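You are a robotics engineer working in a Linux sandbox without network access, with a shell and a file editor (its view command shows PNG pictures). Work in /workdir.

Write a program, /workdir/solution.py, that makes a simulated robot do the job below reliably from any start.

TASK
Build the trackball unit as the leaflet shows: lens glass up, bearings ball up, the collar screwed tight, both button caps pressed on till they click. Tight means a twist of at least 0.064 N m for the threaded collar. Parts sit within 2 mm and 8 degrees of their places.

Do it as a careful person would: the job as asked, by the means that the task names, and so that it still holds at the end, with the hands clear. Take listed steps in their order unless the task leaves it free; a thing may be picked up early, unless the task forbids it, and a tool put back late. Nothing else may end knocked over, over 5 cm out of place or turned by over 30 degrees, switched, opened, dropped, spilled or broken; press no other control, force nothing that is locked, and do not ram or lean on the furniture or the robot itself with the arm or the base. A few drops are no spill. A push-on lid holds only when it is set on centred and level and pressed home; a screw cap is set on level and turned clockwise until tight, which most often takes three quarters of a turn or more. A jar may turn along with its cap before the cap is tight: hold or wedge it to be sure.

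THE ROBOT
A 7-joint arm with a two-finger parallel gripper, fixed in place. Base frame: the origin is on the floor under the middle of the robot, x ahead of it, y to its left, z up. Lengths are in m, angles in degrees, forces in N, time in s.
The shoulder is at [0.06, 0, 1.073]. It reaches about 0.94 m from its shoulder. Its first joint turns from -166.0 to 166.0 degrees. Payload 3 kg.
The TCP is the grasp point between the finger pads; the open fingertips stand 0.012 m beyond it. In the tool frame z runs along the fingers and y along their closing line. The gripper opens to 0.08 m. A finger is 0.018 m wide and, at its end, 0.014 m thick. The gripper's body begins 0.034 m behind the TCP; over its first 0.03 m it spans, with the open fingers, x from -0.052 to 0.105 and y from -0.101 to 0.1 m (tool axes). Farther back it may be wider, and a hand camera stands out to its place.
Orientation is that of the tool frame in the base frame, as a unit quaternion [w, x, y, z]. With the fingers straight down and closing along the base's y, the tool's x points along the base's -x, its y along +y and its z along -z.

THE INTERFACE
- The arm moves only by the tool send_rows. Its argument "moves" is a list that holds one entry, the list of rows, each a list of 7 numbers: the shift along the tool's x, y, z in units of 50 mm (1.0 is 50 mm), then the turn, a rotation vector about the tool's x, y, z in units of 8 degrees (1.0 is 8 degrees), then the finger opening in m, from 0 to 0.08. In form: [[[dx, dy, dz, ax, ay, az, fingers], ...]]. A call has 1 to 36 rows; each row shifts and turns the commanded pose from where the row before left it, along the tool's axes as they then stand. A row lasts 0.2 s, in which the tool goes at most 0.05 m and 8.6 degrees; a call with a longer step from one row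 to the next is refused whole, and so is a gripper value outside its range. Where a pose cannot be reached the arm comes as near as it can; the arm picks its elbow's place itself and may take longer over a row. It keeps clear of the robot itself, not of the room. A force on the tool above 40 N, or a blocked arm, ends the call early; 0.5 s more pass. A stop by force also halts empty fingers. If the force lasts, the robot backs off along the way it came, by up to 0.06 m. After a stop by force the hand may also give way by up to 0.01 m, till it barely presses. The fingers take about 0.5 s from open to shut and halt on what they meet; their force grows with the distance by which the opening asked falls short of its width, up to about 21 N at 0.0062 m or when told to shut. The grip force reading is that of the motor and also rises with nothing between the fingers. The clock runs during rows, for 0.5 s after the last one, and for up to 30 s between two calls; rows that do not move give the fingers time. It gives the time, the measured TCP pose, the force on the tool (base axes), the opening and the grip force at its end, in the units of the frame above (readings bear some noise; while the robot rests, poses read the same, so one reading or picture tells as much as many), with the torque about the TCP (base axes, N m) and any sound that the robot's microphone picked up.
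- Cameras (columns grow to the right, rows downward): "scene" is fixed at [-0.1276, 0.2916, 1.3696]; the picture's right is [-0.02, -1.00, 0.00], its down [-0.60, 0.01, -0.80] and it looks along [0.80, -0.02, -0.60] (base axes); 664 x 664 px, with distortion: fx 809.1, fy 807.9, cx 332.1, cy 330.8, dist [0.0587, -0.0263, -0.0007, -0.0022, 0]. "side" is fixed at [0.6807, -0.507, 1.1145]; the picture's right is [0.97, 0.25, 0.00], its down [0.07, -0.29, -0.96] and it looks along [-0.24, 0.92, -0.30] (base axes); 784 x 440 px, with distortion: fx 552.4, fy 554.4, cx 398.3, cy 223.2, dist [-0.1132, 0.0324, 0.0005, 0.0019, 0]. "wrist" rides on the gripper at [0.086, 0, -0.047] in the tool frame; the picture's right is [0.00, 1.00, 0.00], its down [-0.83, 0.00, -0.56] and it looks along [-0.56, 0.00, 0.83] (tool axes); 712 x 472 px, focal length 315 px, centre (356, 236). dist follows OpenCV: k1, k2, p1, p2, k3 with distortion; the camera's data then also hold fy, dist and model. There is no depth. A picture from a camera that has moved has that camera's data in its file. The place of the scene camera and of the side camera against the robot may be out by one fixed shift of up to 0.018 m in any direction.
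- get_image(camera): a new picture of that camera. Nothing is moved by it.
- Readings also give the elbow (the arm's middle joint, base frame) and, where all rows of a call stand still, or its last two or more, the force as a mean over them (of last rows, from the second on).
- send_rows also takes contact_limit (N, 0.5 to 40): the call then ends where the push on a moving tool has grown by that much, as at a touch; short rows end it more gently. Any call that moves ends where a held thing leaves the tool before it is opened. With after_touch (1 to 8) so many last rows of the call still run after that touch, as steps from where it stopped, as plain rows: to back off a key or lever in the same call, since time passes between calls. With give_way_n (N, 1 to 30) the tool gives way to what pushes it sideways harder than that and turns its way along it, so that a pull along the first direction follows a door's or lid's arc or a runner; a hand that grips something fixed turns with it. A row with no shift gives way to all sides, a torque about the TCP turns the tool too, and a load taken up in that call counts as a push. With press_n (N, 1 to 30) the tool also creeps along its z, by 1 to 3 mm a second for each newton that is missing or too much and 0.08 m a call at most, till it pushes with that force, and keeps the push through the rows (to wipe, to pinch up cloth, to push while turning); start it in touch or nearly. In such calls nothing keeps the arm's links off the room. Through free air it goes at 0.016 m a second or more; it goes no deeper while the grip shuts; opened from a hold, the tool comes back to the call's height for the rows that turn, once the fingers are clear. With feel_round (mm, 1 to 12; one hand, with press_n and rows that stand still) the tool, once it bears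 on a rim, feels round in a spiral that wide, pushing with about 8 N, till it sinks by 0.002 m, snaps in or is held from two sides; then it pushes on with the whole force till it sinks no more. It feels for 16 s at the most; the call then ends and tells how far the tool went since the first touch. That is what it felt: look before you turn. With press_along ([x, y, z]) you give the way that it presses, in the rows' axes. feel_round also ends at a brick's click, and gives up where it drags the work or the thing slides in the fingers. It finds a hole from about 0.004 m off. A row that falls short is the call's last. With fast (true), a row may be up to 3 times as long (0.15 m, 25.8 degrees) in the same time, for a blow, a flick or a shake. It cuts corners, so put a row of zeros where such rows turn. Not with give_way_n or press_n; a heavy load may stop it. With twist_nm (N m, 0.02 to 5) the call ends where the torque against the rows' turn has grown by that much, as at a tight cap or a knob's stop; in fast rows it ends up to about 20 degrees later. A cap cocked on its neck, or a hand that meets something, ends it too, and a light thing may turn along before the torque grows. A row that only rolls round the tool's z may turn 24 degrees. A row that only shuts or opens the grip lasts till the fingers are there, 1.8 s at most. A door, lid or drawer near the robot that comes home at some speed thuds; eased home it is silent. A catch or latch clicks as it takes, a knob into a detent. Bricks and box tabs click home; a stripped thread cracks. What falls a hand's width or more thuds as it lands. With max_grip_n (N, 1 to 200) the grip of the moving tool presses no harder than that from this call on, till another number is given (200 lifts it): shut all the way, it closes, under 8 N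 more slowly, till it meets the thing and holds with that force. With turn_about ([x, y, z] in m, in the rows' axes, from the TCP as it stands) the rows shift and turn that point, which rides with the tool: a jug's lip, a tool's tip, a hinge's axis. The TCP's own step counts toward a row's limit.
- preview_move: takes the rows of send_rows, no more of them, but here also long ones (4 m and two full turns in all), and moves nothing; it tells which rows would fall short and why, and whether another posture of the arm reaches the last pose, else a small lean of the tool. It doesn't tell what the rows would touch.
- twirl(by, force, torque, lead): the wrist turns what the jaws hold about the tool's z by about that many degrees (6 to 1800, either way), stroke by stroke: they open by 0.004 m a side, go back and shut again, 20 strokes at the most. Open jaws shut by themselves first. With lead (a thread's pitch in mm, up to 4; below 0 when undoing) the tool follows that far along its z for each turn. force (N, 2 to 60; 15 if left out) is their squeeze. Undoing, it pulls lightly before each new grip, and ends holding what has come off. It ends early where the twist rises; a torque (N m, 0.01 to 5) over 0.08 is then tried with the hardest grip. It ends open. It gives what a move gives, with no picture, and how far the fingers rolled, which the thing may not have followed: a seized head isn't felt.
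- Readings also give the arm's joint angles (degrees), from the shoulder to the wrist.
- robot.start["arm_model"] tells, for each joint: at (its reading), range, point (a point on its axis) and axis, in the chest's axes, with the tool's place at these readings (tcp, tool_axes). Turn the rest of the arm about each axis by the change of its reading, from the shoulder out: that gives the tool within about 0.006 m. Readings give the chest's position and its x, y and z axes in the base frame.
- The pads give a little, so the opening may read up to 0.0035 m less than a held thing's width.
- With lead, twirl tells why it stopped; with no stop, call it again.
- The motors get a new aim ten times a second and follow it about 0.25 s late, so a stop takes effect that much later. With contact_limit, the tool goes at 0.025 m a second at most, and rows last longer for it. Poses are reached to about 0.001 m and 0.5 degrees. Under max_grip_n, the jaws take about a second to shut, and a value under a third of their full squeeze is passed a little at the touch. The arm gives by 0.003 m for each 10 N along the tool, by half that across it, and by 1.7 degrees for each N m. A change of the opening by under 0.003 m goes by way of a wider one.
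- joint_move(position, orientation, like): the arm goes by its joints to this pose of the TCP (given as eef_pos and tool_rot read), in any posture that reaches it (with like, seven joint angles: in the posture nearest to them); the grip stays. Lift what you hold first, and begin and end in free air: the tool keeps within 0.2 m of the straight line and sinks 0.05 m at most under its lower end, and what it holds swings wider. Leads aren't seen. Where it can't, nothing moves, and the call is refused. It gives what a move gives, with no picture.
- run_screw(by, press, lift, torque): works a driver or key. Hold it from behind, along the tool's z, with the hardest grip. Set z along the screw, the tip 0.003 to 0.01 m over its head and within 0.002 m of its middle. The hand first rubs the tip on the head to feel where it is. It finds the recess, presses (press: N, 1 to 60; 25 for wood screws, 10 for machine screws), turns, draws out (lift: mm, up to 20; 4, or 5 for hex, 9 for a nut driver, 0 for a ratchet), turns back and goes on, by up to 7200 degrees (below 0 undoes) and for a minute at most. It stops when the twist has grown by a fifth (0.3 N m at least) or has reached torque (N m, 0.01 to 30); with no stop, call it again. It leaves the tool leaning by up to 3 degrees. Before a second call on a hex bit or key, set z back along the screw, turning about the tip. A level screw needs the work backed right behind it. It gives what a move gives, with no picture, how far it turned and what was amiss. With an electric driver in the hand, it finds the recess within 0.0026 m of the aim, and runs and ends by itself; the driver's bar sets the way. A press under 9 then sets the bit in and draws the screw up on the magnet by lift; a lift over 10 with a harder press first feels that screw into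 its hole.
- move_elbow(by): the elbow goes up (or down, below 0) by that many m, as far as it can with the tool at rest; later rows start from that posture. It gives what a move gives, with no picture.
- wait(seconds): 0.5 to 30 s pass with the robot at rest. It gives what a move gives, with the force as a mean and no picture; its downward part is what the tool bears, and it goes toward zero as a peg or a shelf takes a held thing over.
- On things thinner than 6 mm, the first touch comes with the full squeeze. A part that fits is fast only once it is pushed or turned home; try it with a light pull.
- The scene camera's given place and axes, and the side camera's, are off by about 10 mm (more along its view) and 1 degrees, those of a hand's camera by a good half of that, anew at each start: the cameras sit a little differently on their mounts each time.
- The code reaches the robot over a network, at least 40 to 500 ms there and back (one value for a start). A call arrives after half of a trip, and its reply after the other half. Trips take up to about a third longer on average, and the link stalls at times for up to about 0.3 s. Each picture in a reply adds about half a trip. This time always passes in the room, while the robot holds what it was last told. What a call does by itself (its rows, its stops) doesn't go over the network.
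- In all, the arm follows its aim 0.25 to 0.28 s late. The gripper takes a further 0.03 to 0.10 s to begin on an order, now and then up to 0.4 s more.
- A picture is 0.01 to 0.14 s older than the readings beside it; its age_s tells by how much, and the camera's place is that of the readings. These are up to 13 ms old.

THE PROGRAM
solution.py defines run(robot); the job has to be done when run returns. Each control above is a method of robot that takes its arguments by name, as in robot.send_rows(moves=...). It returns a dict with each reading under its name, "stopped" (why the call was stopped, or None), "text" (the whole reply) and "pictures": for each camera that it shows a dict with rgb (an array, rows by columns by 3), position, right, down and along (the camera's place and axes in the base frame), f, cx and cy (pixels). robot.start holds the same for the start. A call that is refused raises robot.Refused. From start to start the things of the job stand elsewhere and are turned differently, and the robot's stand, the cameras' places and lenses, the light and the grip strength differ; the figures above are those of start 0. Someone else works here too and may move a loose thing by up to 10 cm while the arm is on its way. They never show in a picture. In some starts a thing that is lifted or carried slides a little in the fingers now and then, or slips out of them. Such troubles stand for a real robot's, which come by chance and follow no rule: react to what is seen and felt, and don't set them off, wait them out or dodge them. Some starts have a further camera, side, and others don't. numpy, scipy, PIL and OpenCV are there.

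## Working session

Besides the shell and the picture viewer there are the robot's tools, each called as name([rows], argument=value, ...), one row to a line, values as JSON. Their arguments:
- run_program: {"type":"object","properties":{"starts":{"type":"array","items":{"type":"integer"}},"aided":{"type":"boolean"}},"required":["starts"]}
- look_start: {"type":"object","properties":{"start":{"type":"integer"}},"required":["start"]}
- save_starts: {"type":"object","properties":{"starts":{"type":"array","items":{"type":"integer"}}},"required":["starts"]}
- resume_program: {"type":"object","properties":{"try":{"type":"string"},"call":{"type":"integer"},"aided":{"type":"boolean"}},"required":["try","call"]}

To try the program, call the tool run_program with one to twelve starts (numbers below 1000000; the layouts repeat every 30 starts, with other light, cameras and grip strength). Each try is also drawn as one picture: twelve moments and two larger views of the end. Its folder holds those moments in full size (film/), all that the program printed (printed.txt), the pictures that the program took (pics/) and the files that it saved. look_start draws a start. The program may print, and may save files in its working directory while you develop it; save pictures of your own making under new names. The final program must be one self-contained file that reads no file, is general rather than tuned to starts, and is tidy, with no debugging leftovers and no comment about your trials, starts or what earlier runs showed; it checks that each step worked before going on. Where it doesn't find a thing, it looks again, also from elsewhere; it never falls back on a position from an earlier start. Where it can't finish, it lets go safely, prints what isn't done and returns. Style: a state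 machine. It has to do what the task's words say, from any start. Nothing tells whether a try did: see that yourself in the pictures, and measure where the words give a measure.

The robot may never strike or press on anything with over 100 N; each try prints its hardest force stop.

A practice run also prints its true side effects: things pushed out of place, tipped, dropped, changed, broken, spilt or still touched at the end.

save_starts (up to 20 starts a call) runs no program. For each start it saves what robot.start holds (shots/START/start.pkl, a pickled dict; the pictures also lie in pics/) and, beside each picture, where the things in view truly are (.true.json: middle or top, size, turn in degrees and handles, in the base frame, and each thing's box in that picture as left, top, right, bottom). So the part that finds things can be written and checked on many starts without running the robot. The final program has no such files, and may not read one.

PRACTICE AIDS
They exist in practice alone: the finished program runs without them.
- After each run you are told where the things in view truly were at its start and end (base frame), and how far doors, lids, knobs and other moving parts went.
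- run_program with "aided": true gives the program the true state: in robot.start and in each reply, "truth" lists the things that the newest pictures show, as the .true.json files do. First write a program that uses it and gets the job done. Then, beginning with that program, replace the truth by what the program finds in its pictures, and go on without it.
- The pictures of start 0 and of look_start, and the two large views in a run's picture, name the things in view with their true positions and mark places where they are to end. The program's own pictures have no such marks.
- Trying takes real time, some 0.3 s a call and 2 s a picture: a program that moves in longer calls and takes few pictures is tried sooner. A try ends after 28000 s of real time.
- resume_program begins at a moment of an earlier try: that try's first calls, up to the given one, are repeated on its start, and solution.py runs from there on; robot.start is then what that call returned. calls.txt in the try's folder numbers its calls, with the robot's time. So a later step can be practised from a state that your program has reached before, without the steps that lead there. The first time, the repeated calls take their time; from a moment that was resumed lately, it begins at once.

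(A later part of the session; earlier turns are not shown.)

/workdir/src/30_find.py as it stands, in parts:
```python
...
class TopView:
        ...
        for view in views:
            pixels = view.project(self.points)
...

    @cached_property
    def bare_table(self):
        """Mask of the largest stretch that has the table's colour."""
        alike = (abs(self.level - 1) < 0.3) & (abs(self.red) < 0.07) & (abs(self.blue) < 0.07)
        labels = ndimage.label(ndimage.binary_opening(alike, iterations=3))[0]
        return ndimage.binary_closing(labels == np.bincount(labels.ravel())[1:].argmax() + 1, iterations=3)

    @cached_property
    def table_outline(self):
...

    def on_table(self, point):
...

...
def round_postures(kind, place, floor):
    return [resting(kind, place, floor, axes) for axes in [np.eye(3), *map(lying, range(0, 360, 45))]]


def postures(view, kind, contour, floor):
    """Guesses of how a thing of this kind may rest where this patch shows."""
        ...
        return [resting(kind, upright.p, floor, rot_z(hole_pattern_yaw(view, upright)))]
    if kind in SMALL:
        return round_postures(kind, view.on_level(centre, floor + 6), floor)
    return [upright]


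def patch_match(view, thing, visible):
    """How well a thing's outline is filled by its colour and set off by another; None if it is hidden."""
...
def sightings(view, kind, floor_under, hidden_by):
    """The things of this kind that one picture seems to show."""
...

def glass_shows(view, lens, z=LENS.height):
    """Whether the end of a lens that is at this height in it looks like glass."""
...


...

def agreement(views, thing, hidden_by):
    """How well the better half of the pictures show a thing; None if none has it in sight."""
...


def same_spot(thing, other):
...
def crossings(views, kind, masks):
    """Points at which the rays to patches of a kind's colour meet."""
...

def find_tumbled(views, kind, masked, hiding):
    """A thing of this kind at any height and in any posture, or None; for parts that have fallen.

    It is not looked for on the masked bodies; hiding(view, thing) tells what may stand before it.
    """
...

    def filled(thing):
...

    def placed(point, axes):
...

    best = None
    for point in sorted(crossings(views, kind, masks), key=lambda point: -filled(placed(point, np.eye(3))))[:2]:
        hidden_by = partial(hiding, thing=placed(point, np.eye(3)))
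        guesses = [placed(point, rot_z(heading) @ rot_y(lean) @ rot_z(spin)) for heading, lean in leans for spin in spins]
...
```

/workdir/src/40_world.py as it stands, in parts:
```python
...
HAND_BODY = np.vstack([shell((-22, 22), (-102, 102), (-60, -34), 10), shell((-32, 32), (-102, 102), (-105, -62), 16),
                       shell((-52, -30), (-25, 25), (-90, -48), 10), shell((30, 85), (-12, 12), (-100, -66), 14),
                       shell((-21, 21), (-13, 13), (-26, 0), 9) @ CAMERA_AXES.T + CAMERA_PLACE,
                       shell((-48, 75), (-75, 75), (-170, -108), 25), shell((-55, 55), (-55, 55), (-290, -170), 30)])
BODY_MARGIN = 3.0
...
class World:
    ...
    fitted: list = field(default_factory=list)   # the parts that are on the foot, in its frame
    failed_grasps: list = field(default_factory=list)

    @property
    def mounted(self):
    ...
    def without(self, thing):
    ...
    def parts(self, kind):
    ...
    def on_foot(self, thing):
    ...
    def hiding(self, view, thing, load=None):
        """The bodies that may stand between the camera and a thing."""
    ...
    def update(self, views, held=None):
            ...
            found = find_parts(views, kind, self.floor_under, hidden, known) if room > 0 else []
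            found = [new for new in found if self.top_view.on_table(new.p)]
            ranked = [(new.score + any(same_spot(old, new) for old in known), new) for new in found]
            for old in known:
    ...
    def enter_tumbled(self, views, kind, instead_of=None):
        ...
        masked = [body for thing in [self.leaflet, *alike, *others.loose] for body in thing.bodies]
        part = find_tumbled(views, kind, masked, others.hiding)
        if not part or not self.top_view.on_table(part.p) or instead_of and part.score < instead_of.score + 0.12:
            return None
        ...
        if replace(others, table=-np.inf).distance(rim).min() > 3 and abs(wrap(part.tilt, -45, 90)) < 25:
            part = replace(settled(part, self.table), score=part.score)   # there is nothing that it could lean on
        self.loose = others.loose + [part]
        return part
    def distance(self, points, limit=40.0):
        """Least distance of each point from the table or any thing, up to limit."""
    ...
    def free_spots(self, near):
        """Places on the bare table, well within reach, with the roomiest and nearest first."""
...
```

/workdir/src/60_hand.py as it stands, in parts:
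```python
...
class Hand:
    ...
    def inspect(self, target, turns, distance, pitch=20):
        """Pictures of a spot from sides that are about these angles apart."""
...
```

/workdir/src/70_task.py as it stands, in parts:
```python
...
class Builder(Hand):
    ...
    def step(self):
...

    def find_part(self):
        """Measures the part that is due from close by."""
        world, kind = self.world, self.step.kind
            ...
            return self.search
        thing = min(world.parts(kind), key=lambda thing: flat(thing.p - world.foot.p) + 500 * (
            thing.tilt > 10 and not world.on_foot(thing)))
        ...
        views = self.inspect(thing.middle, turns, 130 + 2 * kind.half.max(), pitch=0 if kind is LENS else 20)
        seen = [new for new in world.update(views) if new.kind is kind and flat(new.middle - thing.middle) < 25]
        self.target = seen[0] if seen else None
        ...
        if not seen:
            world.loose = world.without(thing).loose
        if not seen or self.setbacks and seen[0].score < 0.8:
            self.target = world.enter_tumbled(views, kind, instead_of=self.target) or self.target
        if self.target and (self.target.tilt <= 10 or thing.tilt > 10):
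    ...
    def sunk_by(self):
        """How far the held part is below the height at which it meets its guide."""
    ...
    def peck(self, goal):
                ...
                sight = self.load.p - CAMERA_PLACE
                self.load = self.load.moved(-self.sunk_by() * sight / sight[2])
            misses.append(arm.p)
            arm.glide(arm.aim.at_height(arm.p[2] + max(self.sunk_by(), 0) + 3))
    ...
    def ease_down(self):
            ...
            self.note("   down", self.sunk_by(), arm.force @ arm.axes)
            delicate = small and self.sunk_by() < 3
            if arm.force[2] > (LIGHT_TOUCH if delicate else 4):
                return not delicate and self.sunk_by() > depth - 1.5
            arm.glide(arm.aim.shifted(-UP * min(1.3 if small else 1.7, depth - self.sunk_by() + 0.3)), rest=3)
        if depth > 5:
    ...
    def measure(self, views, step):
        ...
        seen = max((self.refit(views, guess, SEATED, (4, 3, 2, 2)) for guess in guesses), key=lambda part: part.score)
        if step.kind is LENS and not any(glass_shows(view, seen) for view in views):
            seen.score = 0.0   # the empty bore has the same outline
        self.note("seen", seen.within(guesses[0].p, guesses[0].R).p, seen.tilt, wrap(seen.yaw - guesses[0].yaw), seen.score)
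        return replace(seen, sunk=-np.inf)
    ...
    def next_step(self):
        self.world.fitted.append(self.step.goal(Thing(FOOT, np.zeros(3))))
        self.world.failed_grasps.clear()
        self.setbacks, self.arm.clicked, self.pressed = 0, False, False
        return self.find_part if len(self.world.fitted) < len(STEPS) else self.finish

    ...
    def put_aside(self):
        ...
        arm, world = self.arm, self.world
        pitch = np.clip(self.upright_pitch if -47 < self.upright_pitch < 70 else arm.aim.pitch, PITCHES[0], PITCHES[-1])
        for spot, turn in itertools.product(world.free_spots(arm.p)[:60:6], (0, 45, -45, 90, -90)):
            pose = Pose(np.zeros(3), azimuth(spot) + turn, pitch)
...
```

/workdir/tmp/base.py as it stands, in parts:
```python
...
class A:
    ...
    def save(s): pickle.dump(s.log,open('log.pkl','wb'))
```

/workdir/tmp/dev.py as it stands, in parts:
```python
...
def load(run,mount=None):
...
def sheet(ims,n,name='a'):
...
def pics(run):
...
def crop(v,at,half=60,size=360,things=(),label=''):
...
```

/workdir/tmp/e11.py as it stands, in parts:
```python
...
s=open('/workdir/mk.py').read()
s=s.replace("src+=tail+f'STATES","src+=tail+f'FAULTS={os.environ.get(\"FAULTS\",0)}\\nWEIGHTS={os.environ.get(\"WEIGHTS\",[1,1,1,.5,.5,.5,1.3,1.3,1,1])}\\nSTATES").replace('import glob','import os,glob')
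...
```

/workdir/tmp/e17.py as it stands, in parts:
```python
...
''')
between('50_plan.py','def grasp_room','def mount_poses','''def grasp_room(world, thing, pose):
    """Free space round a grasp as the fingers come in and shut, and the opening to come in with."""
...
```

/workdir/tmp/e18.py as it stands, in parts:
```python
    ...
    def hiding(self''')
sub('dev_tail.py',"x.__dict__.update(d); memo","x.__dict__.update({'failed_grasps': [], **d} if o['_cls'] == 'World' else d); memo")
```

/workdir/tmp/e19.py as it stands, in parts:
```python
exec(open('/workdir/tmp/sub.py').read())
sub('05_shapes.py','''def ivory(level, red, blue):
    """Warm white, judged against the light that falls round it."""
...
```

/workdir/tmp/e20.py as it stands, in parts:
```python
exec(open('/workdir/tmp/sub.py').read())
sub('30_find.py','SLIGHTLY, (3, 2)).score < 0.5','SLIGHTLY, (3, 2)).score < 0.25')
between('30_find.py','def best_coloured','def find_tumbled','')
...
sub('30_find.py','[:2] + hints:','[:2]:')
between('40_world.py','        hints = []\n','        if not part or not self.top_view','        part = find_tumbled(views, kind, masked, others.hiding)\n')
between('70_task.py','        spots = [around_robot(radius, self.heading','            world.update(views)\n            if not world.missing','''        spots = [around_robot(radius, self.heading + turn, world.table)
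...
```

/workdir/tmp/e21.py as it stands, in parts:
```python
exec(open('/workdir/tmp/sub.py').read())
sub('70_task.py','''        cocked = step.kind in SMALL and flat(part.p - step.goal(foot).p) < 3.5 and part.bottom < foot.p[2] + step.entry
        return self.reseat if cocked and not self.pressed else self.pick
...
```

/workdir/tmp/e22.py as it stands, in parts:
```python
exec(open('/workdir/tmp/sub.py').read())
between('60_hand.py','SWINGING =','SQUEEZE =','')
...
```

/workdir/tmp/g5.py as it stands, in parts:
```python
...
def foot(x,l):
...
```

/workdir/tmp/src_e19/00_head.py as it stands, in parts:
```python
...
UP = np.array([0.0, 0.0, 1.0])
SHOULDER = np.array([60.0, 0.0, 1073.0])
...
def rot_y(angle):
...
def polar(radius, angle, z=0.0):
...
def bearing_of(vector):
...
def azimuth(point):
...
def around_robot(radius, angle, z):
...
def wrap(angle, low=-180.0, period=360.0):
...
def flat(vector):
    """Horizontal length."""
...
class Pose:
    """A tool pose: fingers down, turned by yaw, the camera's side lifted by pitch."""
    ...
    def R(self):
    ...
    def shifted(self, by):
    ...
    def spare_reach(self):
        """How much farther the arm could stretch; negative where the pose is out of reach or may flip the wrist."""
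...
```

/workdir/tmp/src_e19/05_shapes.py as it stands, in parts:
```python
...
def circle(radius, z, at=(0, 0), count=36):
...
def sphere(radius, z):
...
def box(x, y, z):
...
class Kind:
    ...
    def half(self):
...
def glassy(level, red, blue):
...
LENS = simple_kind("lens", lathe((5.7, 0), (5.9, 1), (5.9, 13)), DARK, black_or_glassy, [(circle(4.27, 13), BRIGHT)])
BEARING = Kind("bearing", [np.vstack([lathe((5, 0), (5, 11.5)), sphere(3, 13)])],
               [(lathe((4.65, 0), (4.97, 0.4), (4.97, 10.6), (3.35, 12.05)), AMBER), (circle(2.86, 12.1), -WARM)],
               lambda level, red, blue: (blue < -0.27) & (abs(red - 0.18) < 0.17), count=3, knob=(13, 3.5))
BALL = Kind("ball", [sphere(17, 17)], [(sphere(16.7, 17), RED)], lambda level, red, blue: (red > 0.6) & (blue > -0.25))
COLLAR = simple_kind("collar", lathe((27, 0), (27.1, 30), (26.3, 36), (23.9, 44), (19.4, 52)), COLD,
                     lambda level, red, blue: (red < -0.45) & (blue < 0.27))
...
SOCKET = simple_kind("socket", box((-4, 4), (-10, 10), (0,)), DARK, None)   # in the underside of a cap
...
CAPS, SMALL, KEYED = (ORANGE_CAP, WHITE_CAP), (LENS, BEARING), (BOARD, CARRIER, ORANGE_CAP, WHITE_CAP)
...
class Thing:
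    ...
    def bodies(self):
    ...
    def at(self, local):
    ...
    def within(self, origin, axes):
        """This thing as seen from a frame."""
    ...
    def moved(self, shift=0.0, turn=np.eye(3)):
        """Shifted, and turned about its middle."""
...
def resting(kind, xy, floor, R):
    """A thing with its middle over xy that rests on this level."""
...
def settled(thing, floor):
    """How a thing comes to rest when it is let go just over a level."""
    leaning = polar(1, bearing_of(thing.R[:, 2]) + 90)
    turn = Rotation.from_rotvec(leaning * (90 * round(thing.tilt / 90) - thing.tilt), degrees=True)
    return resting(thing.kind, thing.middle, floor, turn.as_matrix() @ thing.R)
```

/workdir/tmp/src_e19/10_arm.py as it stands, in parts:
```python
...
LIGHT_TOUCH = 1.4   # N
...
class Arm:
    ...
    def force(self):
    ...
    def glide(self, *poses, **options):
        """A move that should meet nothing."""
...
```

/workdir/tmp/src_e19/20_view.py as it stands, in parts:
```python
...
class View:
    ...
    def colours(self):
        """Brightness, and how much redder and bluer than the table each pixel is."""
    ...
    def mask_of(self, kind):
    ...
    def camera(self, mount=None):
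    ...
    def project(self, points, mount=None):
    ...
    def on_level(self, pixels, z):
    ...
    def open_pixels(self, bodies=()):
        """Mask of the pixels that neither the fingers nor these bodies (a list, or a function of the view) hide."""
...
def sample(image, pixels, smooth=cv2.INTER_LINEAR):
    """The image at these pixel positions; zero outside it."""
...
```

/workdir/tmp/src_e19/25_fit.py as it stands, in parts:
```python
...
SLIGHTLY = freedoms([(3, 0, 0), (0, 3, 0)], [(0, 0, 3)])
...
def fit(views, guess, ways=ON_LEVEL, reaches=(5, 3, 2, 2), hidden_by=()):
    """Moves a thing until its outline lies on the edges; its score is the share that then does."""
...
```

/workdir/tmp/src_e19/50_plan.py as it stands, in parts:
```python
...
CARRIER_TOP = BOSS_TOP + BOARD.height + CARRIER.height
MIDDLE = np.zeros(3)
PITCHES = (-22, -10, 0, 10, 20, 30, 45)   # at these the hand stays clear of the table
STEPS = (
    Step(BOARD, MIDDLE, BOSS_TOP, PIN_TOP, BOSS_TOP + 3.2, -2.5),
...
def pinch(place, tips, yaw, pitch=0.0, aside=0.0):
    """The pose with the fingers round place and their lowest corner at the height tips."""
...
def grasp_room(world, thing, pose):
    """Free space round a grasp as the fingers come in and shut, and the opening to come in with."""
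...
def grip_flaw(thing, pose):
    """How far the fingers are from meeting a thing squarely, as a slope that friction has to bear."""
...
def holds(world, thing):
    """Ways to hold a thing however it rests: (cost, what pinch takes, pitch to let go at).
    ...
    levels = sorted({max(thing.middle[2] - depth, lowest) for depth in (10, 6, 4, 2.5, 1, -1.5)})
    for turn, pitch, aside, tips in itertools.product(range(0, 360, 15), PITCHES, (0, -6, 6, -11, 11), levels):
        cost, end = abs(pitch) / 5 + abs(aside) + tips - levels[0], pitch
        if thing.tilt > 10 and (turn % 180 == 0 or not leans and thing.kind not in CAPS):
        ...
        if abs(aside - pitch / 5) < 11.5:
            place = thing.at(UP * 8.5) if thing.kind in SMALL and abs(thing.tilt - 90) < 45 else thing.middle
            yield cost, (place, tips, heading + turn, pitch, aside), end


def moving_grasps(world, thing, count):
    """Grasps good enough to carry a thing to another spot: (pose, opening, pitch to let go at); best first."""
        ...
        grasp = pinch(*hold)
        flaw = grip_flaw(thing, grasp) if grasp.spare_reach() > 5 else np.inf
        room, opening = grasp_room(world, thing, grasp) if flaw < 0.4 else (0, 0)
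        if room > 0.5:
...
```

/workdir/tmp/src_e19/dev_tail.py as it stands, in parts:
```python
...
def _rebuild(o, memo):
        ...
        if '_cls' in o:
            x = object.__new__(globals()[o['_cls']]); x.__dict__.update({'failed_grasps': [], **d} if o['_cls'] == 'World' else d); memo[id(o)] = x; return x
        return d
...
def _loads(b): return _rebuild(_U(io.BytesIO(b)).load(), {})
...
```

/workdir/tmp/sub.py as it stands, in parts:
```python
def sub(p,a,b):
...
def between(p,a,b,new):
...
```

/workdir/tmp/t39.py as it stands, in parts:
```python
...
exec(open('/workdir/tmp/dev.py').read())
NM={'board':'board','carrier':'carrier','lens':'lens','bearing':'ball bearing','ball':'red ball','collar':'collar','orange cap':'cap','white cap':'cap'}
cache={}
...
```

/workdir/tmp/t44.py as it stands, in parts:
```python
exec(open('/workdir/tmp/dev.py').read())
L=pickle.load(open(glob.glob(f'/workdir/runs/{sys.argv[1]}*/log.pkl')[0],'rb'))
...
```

```bash
cd /workdir && cat > tmp/e23.py <<'EOF'
exec(open('/workdir/tmp/sub.py').read())
# which end is the top
between('30_find.py','def glass_shows','def agreement','''def end_for_end(thing):
    length = 12 if thing.kind is BEARING else thing.kind.height
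    return replace(thing, p=thing.at(UP * length), R=thing.R @ rot_y(180))


def top_shows(view, thing):
    """Whether the end that is taken for a part's top looks like it: glass, a steel ball, or a cap's closed side."""
    if thing.kind in CAPS:
        return fit([view], Thing(SOCKET, thing.at(UP * thing.kind.height), thing.R), SLIGHTLY, (3, 2)).score < 0.25
    middle = view.project(thing.at(circle(1.3, 13)))
    return sample(glassy(*view.colours) if thing.kind is LENS else ~view.mask_of(BEARING), middle).mean() > 0.4


def top_vote(view, thing):
    """Positive where a picture shows that a part's top is at the end at which it is taken to be, else negative."""
    toward = view.camera()[0] - thing.middle
    facing = toward @ thing.R[:, 2] / np.linalg.norm(toward)
    if thing.kind is BEARING and abs(facing) < 0.5:
        top, bottom = (sample(view.colours[0], view.project(thing.at(sphere(1.4, z)))).std() for z in (14.2, -2.2))
        return 5 * (top - bottom) * (0.5 - abs(facing)) / (toward @ toward)
    shows = top_shows(view, thing if facing > 0 else end_for_end(thing))
    weight = max(abs(facing) - 0.25, 0) * (3 if thing.kind in CAPS and not shows else 1)
    return (weight if shows == (facing > 0) else -weight) / (toward @ toward)


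def right_way_up(views, thing, hidden_by):
    """A part whose ends have a like outline, turned end for end if the pictures show its top at the other end."""
    if thing.kind not in (*SMALL, *CAPS):
        return thing
    votes = [top_vote(view, thing) for view in views if patch_match(view, thing, view.open_pixels(hidden_by))]
    return thing if sum(votes) >= 0 else end_for_end(thing)


''')
sub('70_task.py','''        if step.kind is LENS and not any(glass_shows(view, seen) for view in views):
            seen.score = 0.0   # the empty bore has the same outline
''','''        if step.kind in SMALL and not any(top_shows(view, seen) for view in views):
            seen.score = 0.0   # it is upside down, or the outline is that of its empty hole
''')
# the collar may lie or stand on its head
sub('30_find.py','''    return [resting(kind, place, floor, axes) for axes in [np.eye(3), *map(lying, range(0, 360, 45))]]''',
'''    standing = [np.eye(3), rot_y(180)] if kind is COLLAR else [np.eye(3)]
    return [resting(kind, place, floor, axes) for axes in [*standing, *map(lying, range(0, 360, 45))]]''')
sub('30_find.py','''    if kind in SMALL:
        return round_postures(kind, view.on_level(centre, floor + 6), floor)
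    return [upright]''','''    if kind is BALL:
        return [upright]
    return round_postures(kind, view.on_level(centre, floor + kind.half.max()), floor)''')
sub('30_find.py','''        if kind in SMALL:
            guesses = round_postures(kind, np.median([thing.middle for thing in guesses], axis=0), guesses[0].bottom)''',
'''        if kind in (*SMALL, COLLAR):
            guesses = round_postures(kind, np.median([thing.middle for thing in guesses], axis=0), guesses[0].bottom)''')
sub('30_find.py','def find_tumbled(views, kind, masked, hiding):','def find_tumbled(views, kind, masked, hiding, likely):')
sub('30_find.py','''It is not looked for on the masked bodies; hiding(view, thing) tells what may stand before it.''','''It is looked for where its colour shows and at the likely points, but not on the masked bodies.
    hiding(view, thing) tells what may stand before it.''')
sub('30_find.py','''    for point in sorted(crossings(views, kind, masks), key=lambda point: -filled(placed(point, np.eye(3))))[:2]:
''','''    points = [*crossings(views, kind, masks), *likely]
    for point in sorted(points, key=lambda point: -filled(placed(point, np.eye(3))))[:3]:
''')
sub('40_world.py','''        part = find_tumbled(views, kind, masked, others.hiding)
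''','''        ticks = np.arange(-18, 19, 3)
        on_carrier = self.foot.at(box(ticks, ticks, (CARRIER_TOP + 4.5,))) if kind in SMALL else []
        part = find_tumbled(views, kind, masked, others.hiding, on_carrier)
''')
sub('40_world.py','''            part = replace(settled(part, self.table), score=part.score)   # there is nothing that it could lean on
''','''            part = fit(views, settled(part, self.table), hidden_by=masked)   # there is nothing that it could lean on
''')
# phantoms
sub('40_world.py','''    failed_grasps: list = field(default_factory=list)
''','''    failed_grasps: list = field(default_factory=list)
    phantoms: list = field(default_factory=list)   # parts that a closer look did not bear out
''')
sub('40_world.py','''            found = [new for new in found if self.top_view.on_table(new.p)]
''','''            found = [new for new in found if self.top_view.on_table(new.p) and (
                new.score > 0.6 or not any(old.kind is kind and same_spot(old, new) for old in self.phantoms))]
''')
sub('70_task.py','''            world.loose = world.without(thing).loose
''','''            world.loose = world.without(thing).loose
            world.phantoms.append(thing)
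''')
sub('70_task.py','''        self.world.failed_grasps.clear()
        self.setbacks, self''','''        self.world.failed_grasps.clear()
        self.world.phantoms.clear()
        self.setbacks, self''')
sub('dev_tail.py',"{'failed_grasps': [], **d}","{'failed_grasps': [], 'phantoms': [], **d}")
between('70_task.py','        thing = min(world.parts(kind), key','        seen = [new for new in world.update','''        thing = min(world.parts(kind), key=self.awkwardness)
        self.last_seen = thing.middle
        turns = (0, 90, 180) if thing.tilt > 10 else (0, 90)
        slanting = kind is LENS or thing.tilt > 10 or self.setbacks
        views = self.inspect(thing.middle, turns, 130 + 2 * kind.half.max(), pitch=0 if slanting else 20)
''')
sub('70_task.py','''    def find_part(self):
''','''    def awkwardness(self, part):
        """Of like parts the nearest standing one is taken first, unless one has fallen onto the foot."""
        return flat(part.p - self.world.foot.p) + 500 * (part.tilt > 10 and not self.world.on_foot(part))

    def find_part(self):
''')
# pecking
sub('70_task.py','''                self.load = self.load.moved(-self.sunk_by() * sight / sight[2])
''','''                self.load = self.load.moved(-min(self.sunk_by(), self.sunk_by() / 2) * sight / sight[2])
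''')
between('70_task.py','            delicate = small and','            arm.glide(arm.aim.shifted(-UP * min(1.3','''            if arm.force[2] > (LIGHT_TOUCH if small and self.sunk_by() < 2 else 4):
                return self.sunk_by() > (2.3 if small else depth - 1.5)
''')
EOF
python3 tmp/e23.py && python3 tmp/t39.py 034_start85:110-118 034_start85:139-144 034_start85:171-176 034_start93:110-118 034_start93:129-136 034_start93:207-211 034_start90:406-411 034_start90:392-399 034_start98:723-729 034_start98:533-538 034_start98:133-154
```

```text
034_start85:110-118 lens 3 update [] tumbled [err 0.4 tilt 61/62 s 0.67] 4s
034_start85:139-144 lens 2 update [] tumbled [err 0.2 tilt 62/62 s 0.54] 2s
034_start85:171-176 lens 3 update ['[err 173.1 tilt 90/62 s 0.35]'] tumbled [err 0.2 tilt 61/62 s 0.70] 4s
034_start93:110-118 bearing 2 update ['[err 3.5 tilt 180/0 s 0.69]', '[err 3.6 tilt 180/0 s 0.69]'] tumbled [err 1.4 tilt 91/90 s 0.58] 2s
034_start93:129-136 bearing 3 update ['[err 1.8 tilt 0/0 s 0.74]', '[err 1.3 tilt 0/0 s 0.68]'] tumbled [err 0.5 tilt 86/90 s 0.75] 3s
034_start93:207-211 bearing 3 update ['[err 0.7 tilt 180/180 s 0.61]'] tumbled [err 3.8 tilt 180/180 s 0.30] 2s
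034_start90:406-411 collar 2 update [] tumbled [err 1.9 tilt 0/180 s 0.31] 1s
034_start90:392-399 collar 2 update [] tumbled [err 2.4 tilt 0/180 s 0.36] 1s
034_start98:723-729 white cap 3 update [] tumbled [err 0.2 tilt 90/90 s 0.57] 8s
034_start98:533-538 white cap 3 update ['[err 0.6 tilt 180/180 s 0.70]'] tumbled [err 0.6 tilt 180/180 s 0.71] 8s
034_start98:133-154 bearing 7 update ['[err 0.3 tilt 0/0 s 0.93]', '[err 0.2 tilt 0/0 s 0.90]', '[err 0.6 tilt 0/0 s 0.88]'] tumbled [err 0.2 tilt 0/0 s 0.83] 8s
```

```bash
cd /workdir && cat > tmp/t45.py <<'EOF'
exec(open('/workdir/tmp/dev.py').read())
P=pics('034_start90'); ims=[]
for c in P:
    if 392<=c<=416:
        v=P[c]; T=[t for t in v.truth if 'collar' in t['name']]
        if not T: continue
        t=resting(COLLAR,np.array(T[0]['centre'])*1000,v.world.table,rot_y(180)); f=fit([v],t); vis=v.open_pixels(v.world.screens)
        print(c,T[0]['centre'],(f.p-t.p).round(1),round(f.score,2),patch_match(v,f,vis),[(round(s.tilt),round(s.score,2)) for s in sightings(v,COLLAR,v.world.floor_under,v.world.screens)])
        ims.append(crop(v,t.middle,90,300,[f],str(c)))
sheet(ims,4)
EOF
python3 tmp/t45.py
```

```text
395 [0.663, 0.355, 0.766] [-0.4 -0.6  0. ] 0.85 1.0 [(0, np.float64(0.38))]
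399 [0.663, 0.355, 0.766] [-0.7 -0.4  0. ] 0.57 1.0 [(90, np.float64(0.35))]
401 [0.663, 0.355, 0.766] [-1.4 -0.4  0. ] 0.76 None [(90, np.float64(0.29))]
403 [0.663, 0.355, 0.766] [-1.5 -0.4  0. ] 0.81 None []
405 [0.663, 0.355, 0.766] [-0.4 -0.3  0. ] 0.68 1.0 [(90, np.float64(0.27))]
409 [0.663, 0.355, 0.766] [-0.4 -0.5  0. ] 0.9 1.0 [(0, np.float64(0.24))]
411 [0.663, 0.355, 0.766] [-0.2  0.1  0. ] 0.86 1.0 [(180, np.float64(0.24))]
416 [0.663, 0.355, 0.766] [-0.5 -0.4  0. ] 0.52 None []
```

View /workdir/tmp/a.png

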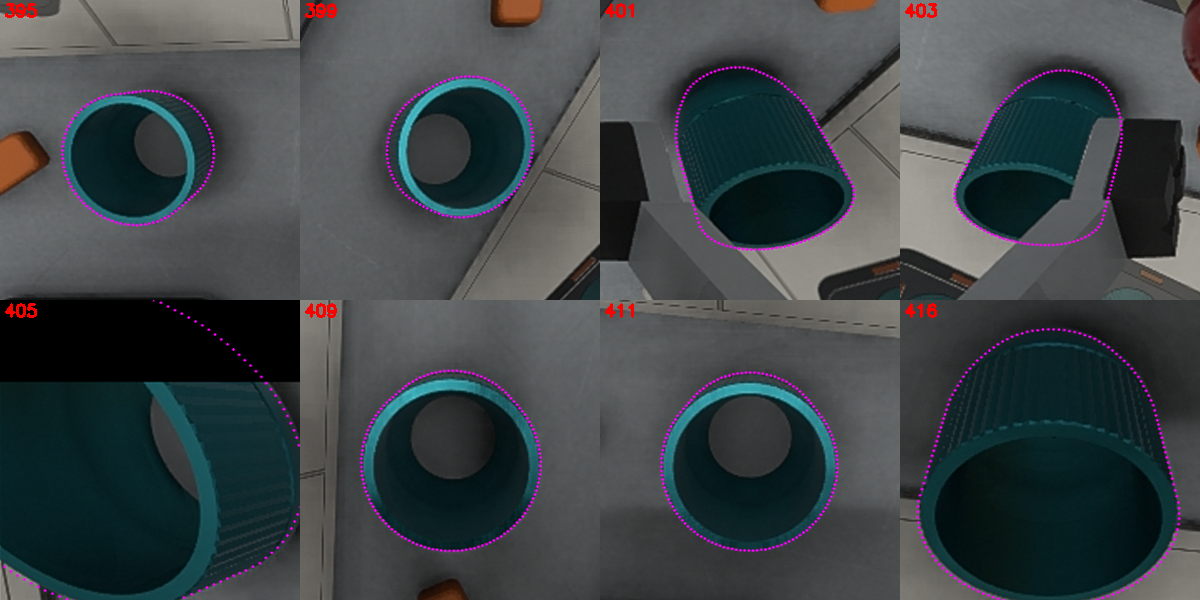

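```bash
cd /workdir && cat > tmp/e24.py <<'EOF'
exec(open('/workdir/tmp/sub.py').read())
sub('30_find.py','''        if kind in (*SMALL, COLLAR):
''','''        if kind in SMALL:
''')
sub('30_find.py','''    return round_postures(kind, view.on_level(centre, floor + kind.half.max()), floor)''','''    return [centred(view, guess, centre) for guess in round_postures(kind, upright.p, floor)]''')
sub('30_find.py','''def postures(view''','''def centred(view, thing, pixel):
    """A thing slid on its level so that its outline is centred on this pixel."""
    shown = cv2.minAreaRect(view.project(thing.at(thing.kind.outline[0][0])).astype(np.float32))[0]
    return thing.moved(view.on_level(pixel, thing.middle[2]) - view.on_level(shown, thing.middle[2]))


def postures(view''')
EOF
python3 tmp/e24.py; python3 tmp/t45.py;  python3 tmp/t39.py 034_start90:406-411 034_start90:392-399
cat > tmp/t46.py <<'EOF'
# look of the upper end of standing bearings
exec(open('/workdir/tmp/dev.py').read())
rows=[]; ims=[]
for d in sorted(glob.glob('/workdir/runs/03[24]*')):
    P=pics(d.split('/')[-1])
    for c,v in list(P.items())[8::2]:
        for T in v.truth or []:
            if 'ball bearing' in T['name'] and T['tilt'] in (0,1,179,180):
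                C=np.array(T['centre'])*1000; t=Thing(BEARING,C-UP*(8 if T['tilt']<5 else 4)); dist=np.linalg.norm(v.camera()[0]-C)
                vis=v.open_pixels(v.world.hiding(v,t,v.load)) if v.world.foot else None
                if vis is None or dist>330 or not patch_match(v,t,vis): continue
                t=fit([v],t,reaches=(3,2)); facing=(v.camera()[0]-C)[2]/dist
                if t.score<0.4 or facing<0.5: continue
                px=v.project(t.at(circle(1.3,13))); rows.append((T['tilt']>5,dist,facing,sample(~v.mask_of(BEARING),px).mean(),sample(v.colours[2],px).mean(),sample(v.colours[2],px).max()))
                if rows[-1][3]<0.5 and len(ims)<24: ims.append(crop(v,t.middle,22,180,[],f'{d[-2:]}:{c} {T["tilt"]} {dist:.0f}'))
R=np.array(rows); np.save('/workdir/tmp/ends.npy',R); sheet(ims,8)
for down in (0,1):
  for lo,hi in ((0,170),(170,230),(230,330)):
    S=R[(R[:,0]==down)&(R[:,1]>lo)&(R[:,1]<=hi)]
    if len(S): print(down,lo,hi,len(S),*[np.percentile(S[:,k],(0,2,10,50,100)) for k in (3,4,5)])
EOF
python3 tmp/t46.py
```

```text
395 [0.663, 0.355, 0.766] [-0.4 -0.6  0. ] 0.85 1.0 [(180, np.float64(0.85))]
399 [0.663, 0.355, 0.766] [-0.7 -0.4  0. ] 0.57 1.0 [(180, np.float64(0.7))]
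401 [0.663, 0.355, 0.766] [-1.4 -0.4  0. ] 0.76 None [(90, np.float64(0.28))]
403 [0.663, 0.355, 0.766] [-1.5 -0.4  0. ] 0.81 None []
405 [0.663, 0.355, 0.766] [-0.4 -0.3  0. ] 0.68 1.0 []
409 [0.663, 0.355, 0.766] [-0.4 -0.5  0. ] 0.9 1.0 [(180, np.float64(0.9))]
411 [0.663, 0.355, 0.766] [-0.2  0.1  0. ] 0.86 1.0 [(180, np.float64(0.87))]
416 [0.663, 0.355, 0.766] [-0.5 -0.4  0. ] 0.52 None []
034_start90:406-411 collar 2 update ['[err 0.4 tilt 180/180 s 0.76]'] tumbled [err 1.9 tilt 0/180 s 0.31] 1s
034_start90:392-399 collar 2 update ['[err 0.8 tilt 180/180 s 0.75]'] tumbled [err 2.4 tilt 0/180 s 0.36] 1s
0 0 170 399 [0.   0.68 1.   1.   1.  ] [-0.1  -0.06 -0.04 -0.03  0.01] [-0.05 -0.04 -0.03 -0.01  0.06]
0 170 230 298 [0.   0.15 1.   1.   1.  ] [-0.08 -0.07 -0.05 -0.03  0.  ] [-0.06 -0.05 -0.03 -0.02  0.04]
0 230 330 269 [0.   0.94 1.   1.   1.  ] [-0.14 -0.11 -0.09 -0.06  0.03] [-0.1  -0.08 -0.06 -0.03  0.07]
1 0 170 2 [0. 0. 0. 0. 0.] [-0.77 -0.77 -0.75 -0.7  -0.62] [-0.73 -0.73 -0.72 -0.68 -0.62]
1 170 230 1 [0. 0. 0. 0. 0.] [-0.66 -0.66 -0.66 -0.66 -0.66] [-0.55 -0.55 -0.55 -0.55 -0.55]
```

View /workdir/tmp/a.png

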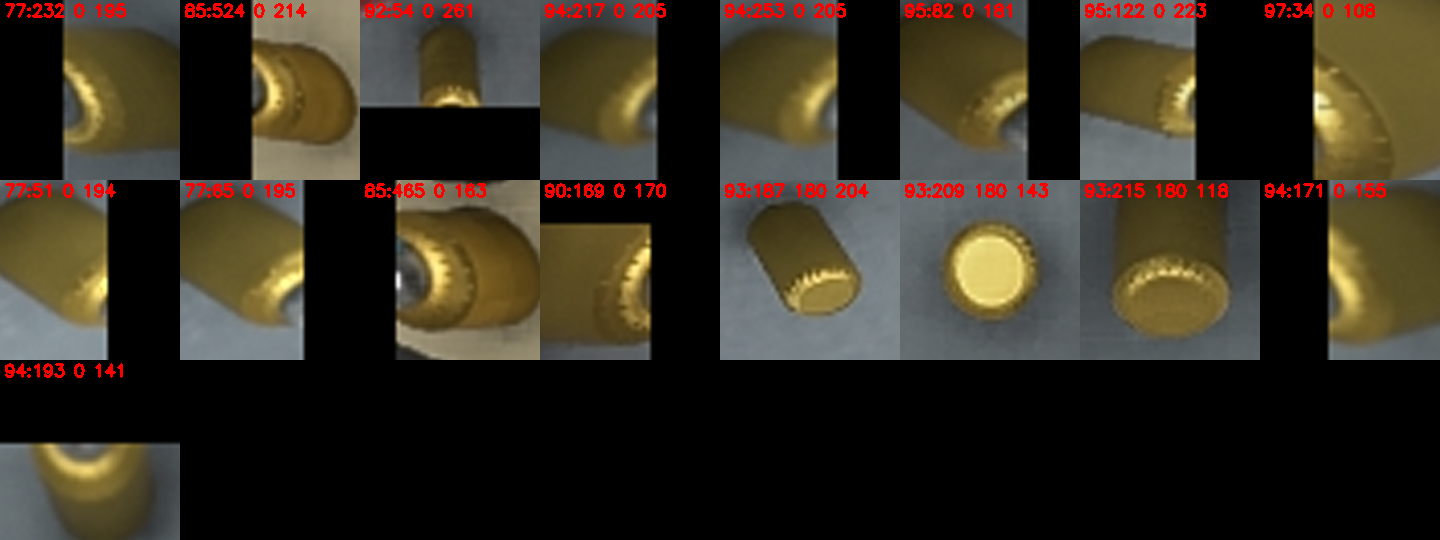

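```bash
cd /workdir && cat > tmp/e25.py <<'EOF'
exec(open('/workdir/tmp/sub.py').read())
sub('30_find.py','''    votes = [top_vote(view, thing) for view in views if patch_match(view, thing, view.open_pixels(hidden_by))]
''','''    ends = thing.at(np.outer((-2, 14), UP))
    votes = [top_vote(view, thing) for view in views if sample(view.open_pixels(hidden_by), view.project(ends)).all()]
''')
between('40_world.py','        if not part or not self.top_view.on_table','        self.loose = others.loose + [part]','''        if not part or not self.top_view.on_table(part.p):
            return None
        rim = part.at(kind.points)
        if replace(others, table=-np.inf).distance(rim).min() > 3 and abs(wrap(part.tilt, -45, 90)) < 25:
            part = fit(views, settled(part, self.table), hidden_by=masked)   # there is nothing that it could lean on
        if part.score < (instead_of.score + 0.12 if instead_of else 0.45):
            return None
''')
sub('05_shapes.py','''    @cached_property
    def prisms(self):''','''    @cached_property
    def tipping(self):
        """The tilt beyond which it falls on its side."""
        return np.degrees(np.arctan2(self.half.min(), self.height / 2))

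    @cached_property
    def prisms(self):''')
sub('05_shapes.py','''    leaning = polar(1, bearing_of(thing.R[:, 2]) + 90)
    turn = Rotation.from_rotvec(leaning * (90 * round(thing.tilt / 90) - thing.tilt), degrees=True)
''','''    leaning = polar(1, bearing_of(thing.R[:, 2]) + 90)
    tilt = 90 if abs(thing.tilt - 90) < 90 - thing.kind.tipping else 180 * (thing.tilt > 90)
    turn = Rotation.from_rotvec(leaning * (tilt - thing.tilt), degrees=True)
''')
sub('50_plan.py','''PITCHES = (-22, -10, 0, 10, 20, 30, 45)   # at these the hand stays clear of the table
''','''PITCHES = (-26, -22, -10, 0, 10, 20, 30, 45, 52)
PITCH_RANGES = ((-22, 45), (-26, 52), (-30, 60))   # the wider, the higher the hand must stay over the table
''')
between('50_plan.py','        cost, end = abs(pitch) / 5','def moving_grasps','''        if abs(aside - pitch / 5) > 11.5:
            continue
        hold, cost = (place, tips, heading + turn, pitch, aside), abs(pitch) / 5 + abs(aside) + tips - levels[0]
        yield cost, hold, pitch
        if thing.tilt > 10 and (turn % 180 == 0 or not leans and thing.kind not in CAPS):
            upright = pitch + (thing.tilt if turn == 180 else -thing.tilt)
            for end in {np.clip(upright, *limits) for limits in PITCH_RANGES}:
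                if abs(upright - end) < enough:
                    yield cost + abs(upright - end) * thing.kind.tipping / 120 - 120, hold, end


def lands_first(load, pitch):
    """Whether a held thing reaches the table before the body of the hand does."""
    height = Pose(np.zeros(3), 0, pitch).R[2]
    return (HAND_BODY @ height).min() - BODY_MARGIN - 1 > (load.at(load.kind.points) @ height).min()


''')
sub('50_plan.py','''    for turn, pitch, aside, tips in itertools.product(range(0, 360, 15), PITCHES''','''    place = thing.at(UP * 8.5) if thing.kind in SMALL and abs(thing.tilt - 90) < 45 else thing.middle
    enough = 90 + 0.55 * (90 - thing.kind.tipping) if thing.tilt > 135 else max(27, 0.6 * thing.kind.tipping)
    for turn, pitch, aside, tips in itertools.product(range(0, 360, 15), PITCHES''')
sub('50_plan.py','''        flaw = grip_flaw(thing, grasp) if grasp.spare_reach() > 5 else np.inf
''','''        possible = grasp.spare_reach() > 5 and lands_first(thing.within(grasp.p, grasp.R), end)
        flaw = grip_flaw(thing, grasp) if possible else np.inf
''')
sub('70_task.py','''        pitch = np.clip(self.upright_pitch if -47 < self.upright_pitch < 70 else arm.aim.pitch, PITCHES[0], PITCHES[-1])
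''','''        pitch = np.clip(self.upright_pitch if -47 < self.upright_pitch < 70 else arm.aim.pitch, *PITCH_RANGES[0])
''')
EOF
python3 tmp/e25.py; sed -n '/^def holds/,/^def foot_suits/p' src/50_plan.py; python3 tmp/t31.py 034_start98:538 034_start98:557 034_start98:577 034_start98:596 034_start98:615 034_start98:729 034_start93:125 034_start93:382 034_start93:405 034_start85:347 034_start85:366 034_start98:430
```

```text
def holds(world, thing):
    """Ways to hold a thing however it rests: (cost, what pinch takes, pitch to let go at).

    One that leans, lies or is upside down is best held so that the wrist can right it.
    """
    leans = 10 < thing.tilt < 170
    heading = bearing_of(thing.R[:, 2]) if leans else thing.yaw
    lowest = tip_height(world, thing, -3 if thing.kind is BOARD else 1.3)
    levels = sorted({max(thing.middle[2] - depth, lowest) for depth in (10, 6, 4, 2.5, 1, -1.5)})
    place = thing.at(UP * 8.5) if thing.kind in SMALL and abs(thing.tilt - 90) < 45 else thing.middle
    enough = 90 + 0.55 * (90 - thing.kind.tipping) if thing.tilt > 135 else max(27, 0.6 * thing.kind.tipping)
    for turn, pitch, aside, tips in itertools.product(range(0, 360, 15), PITCHES, (0, -6, 6, -11, 11), levels):
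        if abs(aside - pitch / 5) > 11.5:
            continue
        hold, cost = (place, tips, heading + turn, pitch, aside), abs(pitch) / 5 + abs(aside) + tips - levels[0]
        yield cost, hold, pitch
        if thing.tilt > 10 and (turn % 180 == 0 or not leans and thing.kind not in CAPS):
            upright = pitch + (thing.tilt if turn == 180 else -thing.tilt)
            for end in {np.clip(upright, *limits) for limits in PITCH_RANGES}:
                if abs(upright - end) < enough:
                    yield cost + abs(upright - end) * thing.kind.tipping / 120 - 120, hold, end


def lands_first(load, pitch):
    """Whether a held thing reaches the table before the body of the hand does."""
    height = Pose(np.zeros(3), 0, pitch).R[2]
    return (HAND_BODY @ height).min() - BODY_MARGIN - 1 > (load.at(load.kind.points) @ height).min()


def moving_grasps(world, thing, count):
    """Grasps good enough to carry a thing to another spot: (pose, opening, pitch to let go at); best first."""
    grasps = []
    for cost, hold, end in sorted(holds(world, thing), key=lambda hold: hold[0]):
        grasp = pinch(*hold)
        possible = grasp.spare_reach() > 5 and lands_first(thing.within(grasp.p, grasp.R), end)
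        flaw = grip_flaw(thing, grasp) if possible else np.inf
        room, opening = grasp_room(world, thing, grasp) if flaw < 0.4 else (0, 0)
        if room > 0.5:
            grasps.append((cost + 30 * flaw - 2 * min(room, 6) - min(grasp.spare_reach(), 25) / 5, grasp, opening, end))
        if len(grasps) == count:
            break
    return [grasp[1:] for grasp in sorted(grasps, key=lambda grasp: grasp[0])]


def plan_move(world, thing):
    """A way to put a thing, stood up if it lies, on a spot from which it can go on; or None."""
    others, grasps = world.without(thing), moving_grasps(world, thing, 30)
    step = next(step for step in STEPS[len(world.fitted):] if step.kind is thing.kind)
    for (grasp, opening, pitch), spot in itertools.product(grasps[:6], others.free_spots(thing.p)[:60:6]):
        load = thing.within(grasp.p, grasp.R)
        for turn in sorted(range(-180, 180, 30), key=abs):
            release = Pose(np.zeros(3), grasp.yaw + turn + azimuth(spot) - azimuth(thing.p), pitch)
            turned = load.carried(release.p, release.R)
            lowest = min(turned.bottom, (FINGER @ release.R[2]).min() - 0.3)
            release = release.shifted([*(spot - turned.middle)[:2], spot[2] - lowest]).unwound()
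            put = settled(load.carried(release.p, release.R), spot[2])
            after = replace(others, loose=others.loose + [put])
            if others.clearance(release, opening) > 0.5 and (
                    plan_mounting(after, step, put) if put.tilt < 10 else
                    any(first.pitch != last for first, _, last in moving_grasps(after, put, 1))):
                return Transfer(thing, grasp, opening, release)
    return None


def foot_suits(world, margin=4):
034_start98:538 white cap tilt 180 30 2.2s 2.0s ('(turn -180 pitch -10 tips -4.6 flaw 0.00 room 9.4)', -10, -45)
034_start98:557 white cap tilt 180 30 0.2s 0.3s ('(turn 81 pitch -22 tips 1.5 flaw 0.00 room 12.0)', 52, -101)
034_start98:577 white cap tilt 180 30 0.5s 1.0s ('(turn -178 pitch 0 tips -4.6 flaw 0.00 room 12.0)', 0, 109)
034_start98:596 white cap tilt 180 30 0.5s 1.0s ('(turn 60 pitch 0 tips -4.6 flaw 0.00 room 12.0)', 0, 109)
034_start98:615 white cap tilt 180 30 0.5s 1.0s ('(turn 162 pitch 0 tips -4.6 flaw 0.00 room 12.0)', 0, -100)
034_start98:729 white cap tilt 90 30 0.1s 0.2s ('(turn -180 pitch -26 tips -8.8 flaw 0.00 room 6.6)', 45, -101)
034_start93:125 bearing tilt 77 30 0.4s 0.5s ('(turn -180 pitch -26 tips -4.0 flaw 0.00 room 12.0)', 45, -44)
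034_start93:382 bearing tilt 90 30 0.2s 0.3s ('(turn 0 pitch 0 tips -3.7 flaw 0.00 room 12.0)', 0, 162)
034_start93:405 bearing tilt 90 30 0.2s 0.4s ('(turn -180 pitch -22 tips -1.0 flaw 0.04 room 4.4)', 45, -76)
034_start85:347 lens tilt 62 30 0.5s 0.6s ('(turn -180 pitch -22 tips -2.5 flaw 0.01 room 12.0)', 40, -88)
034_start85:366 lens tilt 62 30 0.5s 0.6s ('(turn -180 pitch -22 tips -2.5 flaw 0.01 room 12.0)', 40, -88)
034_start98:430 collar tilt 90 30 1.1s 1.3s ('(turn 135 pitch 0 tips -10.0 flaw 0.05 room 8.0)', 0, 182)
```

```bash
cd /workdir && cat > tmp/t47.py <<'EOF'
exec(open('/workdir/tmp/dev.py').read())
ys=range(-105,196,15); print('      ',*[f'{y:4d}' for y in ys])
for pitch in (-26,-22,0,45,52,60):
    for r in (480,560,640,720):
        print(f'{pitch:3d}',r,*[f'{Pose(around_robot(r,40,755),40+y,pitch).spare_reach():4.0f}' for y in ys])
L=pickle.load(open(glob.glob(f'/workdir/runs/034_start98*/log.pkl')[0],'rb'))
for c in (538,557,577,596,615,634,653):
    st=_loads(L['snaps'][c]); t=st['target']; w=st['world']; w.top_view=_loads(L['top'])
    print(c,round(flat(t.p-SHOULDER)),round(wrap(t.yaw-azimuth(t.p))),[round(flat(s-SHOULDER)) for s in w.without(t).free_spots(t.p)[:60:6]])
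EOF
python3 tmp/t47.py
```

```text
       -105  -90  -75  -60  -45  -30  -15    0   15   30   45   60   75   90  105  120  135  150  165  180  195
-26 480  279  300  320 -100 -100 -100 -100 -100 -100 -100 -100 -100  320  300  279  260  243  230  221  219  221
-26 560  202  224  244  262 -100 -100 -100 -100 -100 -100 -100  262  244  224  202  182  165  151  143  140  143
-26 640  125  147  168  186  201 -100 -100 -100 -100 -100  201  186  168  147  125  104   86   72   64   61   64
-26 720   47   69   90  109  124  135 -100 -100 -100  135  124  109   90   69   47   26    8   -7  -16  -19  -16
-22 480  286  303  320 -100 -100 -100 -100 -100 -100 -100 -100 -100  320  303  286  269  255  243  236  234  236
-22 560  209  227  244  260 -100 -100 -100 -100 -100 -100 -100  260  244  227  209  191  177  165  158  155  158
-22 640  131  149  167  183  196 -100 -100 -100 -100 -100  196  183  167  149  131  113   98   86   79   76   79
-22 720   53   71   89  106  119  129  134  136  134  129  119  106   89   71   53   35   19    7   -0   -3   -0
  0 480  312  312  312  312  312  312  312  312  312  312  312  312  312  312  312  312  312  312  312  312  312
  0 560  234  234  234  234  234  234  234  234  234  234  234  234  234  234  234  234  234  234  234  234  234
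  0 640  156  156  156  156  156  156  156  156  156  156  156  156  156  156  156  156  156  156  156  156  156
  0 720   77   77   77   77   77   77   77   77   77   77   77   77   77   77   77   77   77   77   77   77   77
 45 480  310  277  243  211  183  162  149  144  149  162  183  211  243  277  310 -100 -100 -100 -100 -100 -100
 45 560  237  203  168  135  106   84   70   66   70   84  106  135  168  203  237 -100 -100 -100 -100 -100 -100
 45 640  163  128   93   59   29    6   -8  -13   -8    6   29   59   93  128  163 -100 -100 -100 -100 -100 -100
 45 720   87   52   16  -19  -49  -72  -87  -93  -87  -72  -49  -19   16   52   87  118 -100 -100 -100 -100 -100
 52 480  303  265  227  192  161  138  123  118  123  138  161  192  227  265  303 -100 -100 -100 -100 -100 -100
 52 560  232  193  154  117   85   60   45   39   45   60   85  117  154  193  232 -100 -100 -100 -100 -100 -100
 52 640  158  120   79   41    8  -18  -34  -40  -34  -18    8   41   79  120  158 -100 -100 -100 -100 -100 -100
 52 720   84   45    4  -35  -69  -96 -113 -119 -113  -96  -69  -35    4   45   84  118 -100 -100 -100 -100 -100
 60 480  292  251  209  170  136  110   94   88   94  110  136  170  209  251  292 -100 -100 -100 -100 -100 -100
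 60 560  223  181  137   97   61   34   16   10   16   34   61   97  137  181  223 -100 -100 -100 -100 -100 -100
 60 640  151  108   64   22  -15  -44  -62  -69  -62  -44  -15   22   64  108  151 -100 -100 -100 -100 -100 -100
 60 720   78   34  -11  -54  -92 -122 -141 -147 -141 -122  -92  -54  -11   34   78 -100 -100 -100 -100 -100 -100
538 797 -15 [723, 624, 708, 729, 635, 608, 570, 643, 607, 575]
557 721 -42 [723, 653, 603, 584, 620, 600, 595, 725, 607, 601]
577 725 79 [723, 653, 603, 729, 620, 600, 595, 714, 721, 559]
596 720 79 [723, 653, 603, 584, 620, 600, 595, 725, 721, 559]
615 723 80 [723, 653, 603, 584, 620, 600, 595, 725, 607, 601]
634 727 79 [723, 653, 603, 584, 620, 600, 595, 714, 721, 559]
653 724 79 [723, 653, 603, 584, 620, 600, 595, 725, 607, 559]
```

```bash
cd /workdir && cat > tmp/t48.py <<'EOF'
exec(open('/workdir/tmp/dev.py').read())
import collections
for a in sys.argv[1:]:
    run,c=a.split(':'); c=int(c); L=pickle.load(open(glob.glob(f'/workdir/runs/{run}*/log.pkl')[0],'rb'))
    c=max(k for k in L['snaps'] if k<=c); st=_loads(L['snaps'][c]); t=st['target']; w=st['world']; w.top_view=_loads(L['top'])
    n=collections.Counter(); best={}
    for cost,hold,end in holds(w,t):
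        if end==hold[3]: continue
        g=pinch(*hold); key=(round(g.yaw-azimuth(g.p)),hold[3],float(end))
        why='reach' if g.spare_reach()<=5 else 'land' if not lands_first(t.within(g.p,g.R),end) else 'flaw' if grip_flaw(t,g)>=.4 else 'room' if grasp_room(w,t,g)[0]<=.5 else 'OK'
        n[key,why]+=1
    print(a,t.tilt)
    for key in sorted({k for k,_ in n}): print('  ',key,{why:v for (k,why),v in n.items() if k==key})
    print([ (round(g.yaw-azimuth(g.p)),g.pitch,e) for g,_,e in moving_grasps(w,t,30)[:8]])
EOF
python3 tmp/t48.py 034_start98:577
```

```text
034_start98:577 180.0
   (-102, -26, 52.0) {'room': 5}
   (-102, -26, 60.0) {'land': 5}
   (-102, -22, 52.0) {'room': 5}
   (-102, -22, 60.0) {'land': 5}
   (-101, -26, 52.0) {'land': 10, 'room': 5}
   (-101, -26, 60.0) {'land': 15}
   (-101, -22, 52.0) {'land': 9, 'room': 6}
   (-101, -22, 60.0) {'land': 15}
   (78, 45, -30.0) {'room': 5}
   (78, 52, -30.0) {'room': 5}
   (78, 52, -26.0) {'room': 5}
   (78, 52, -22.0) {'room': 5}
   (79, 45, -30.0) {'land': 5, 'room': 5}
   (79, 52, -30.0) {'land': 5, 'room': 5}
   (79, 52, -26.0) {'room': 10}
   (79, 52, -22.0) {'room': 10}
[(79, 0, 0), (79, 0, 0), (64, 0, 0), (94, 0, 0), (64, 0, 0), (94, 0, 0), (79, 10, 10), (79, -10, -10)]
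```

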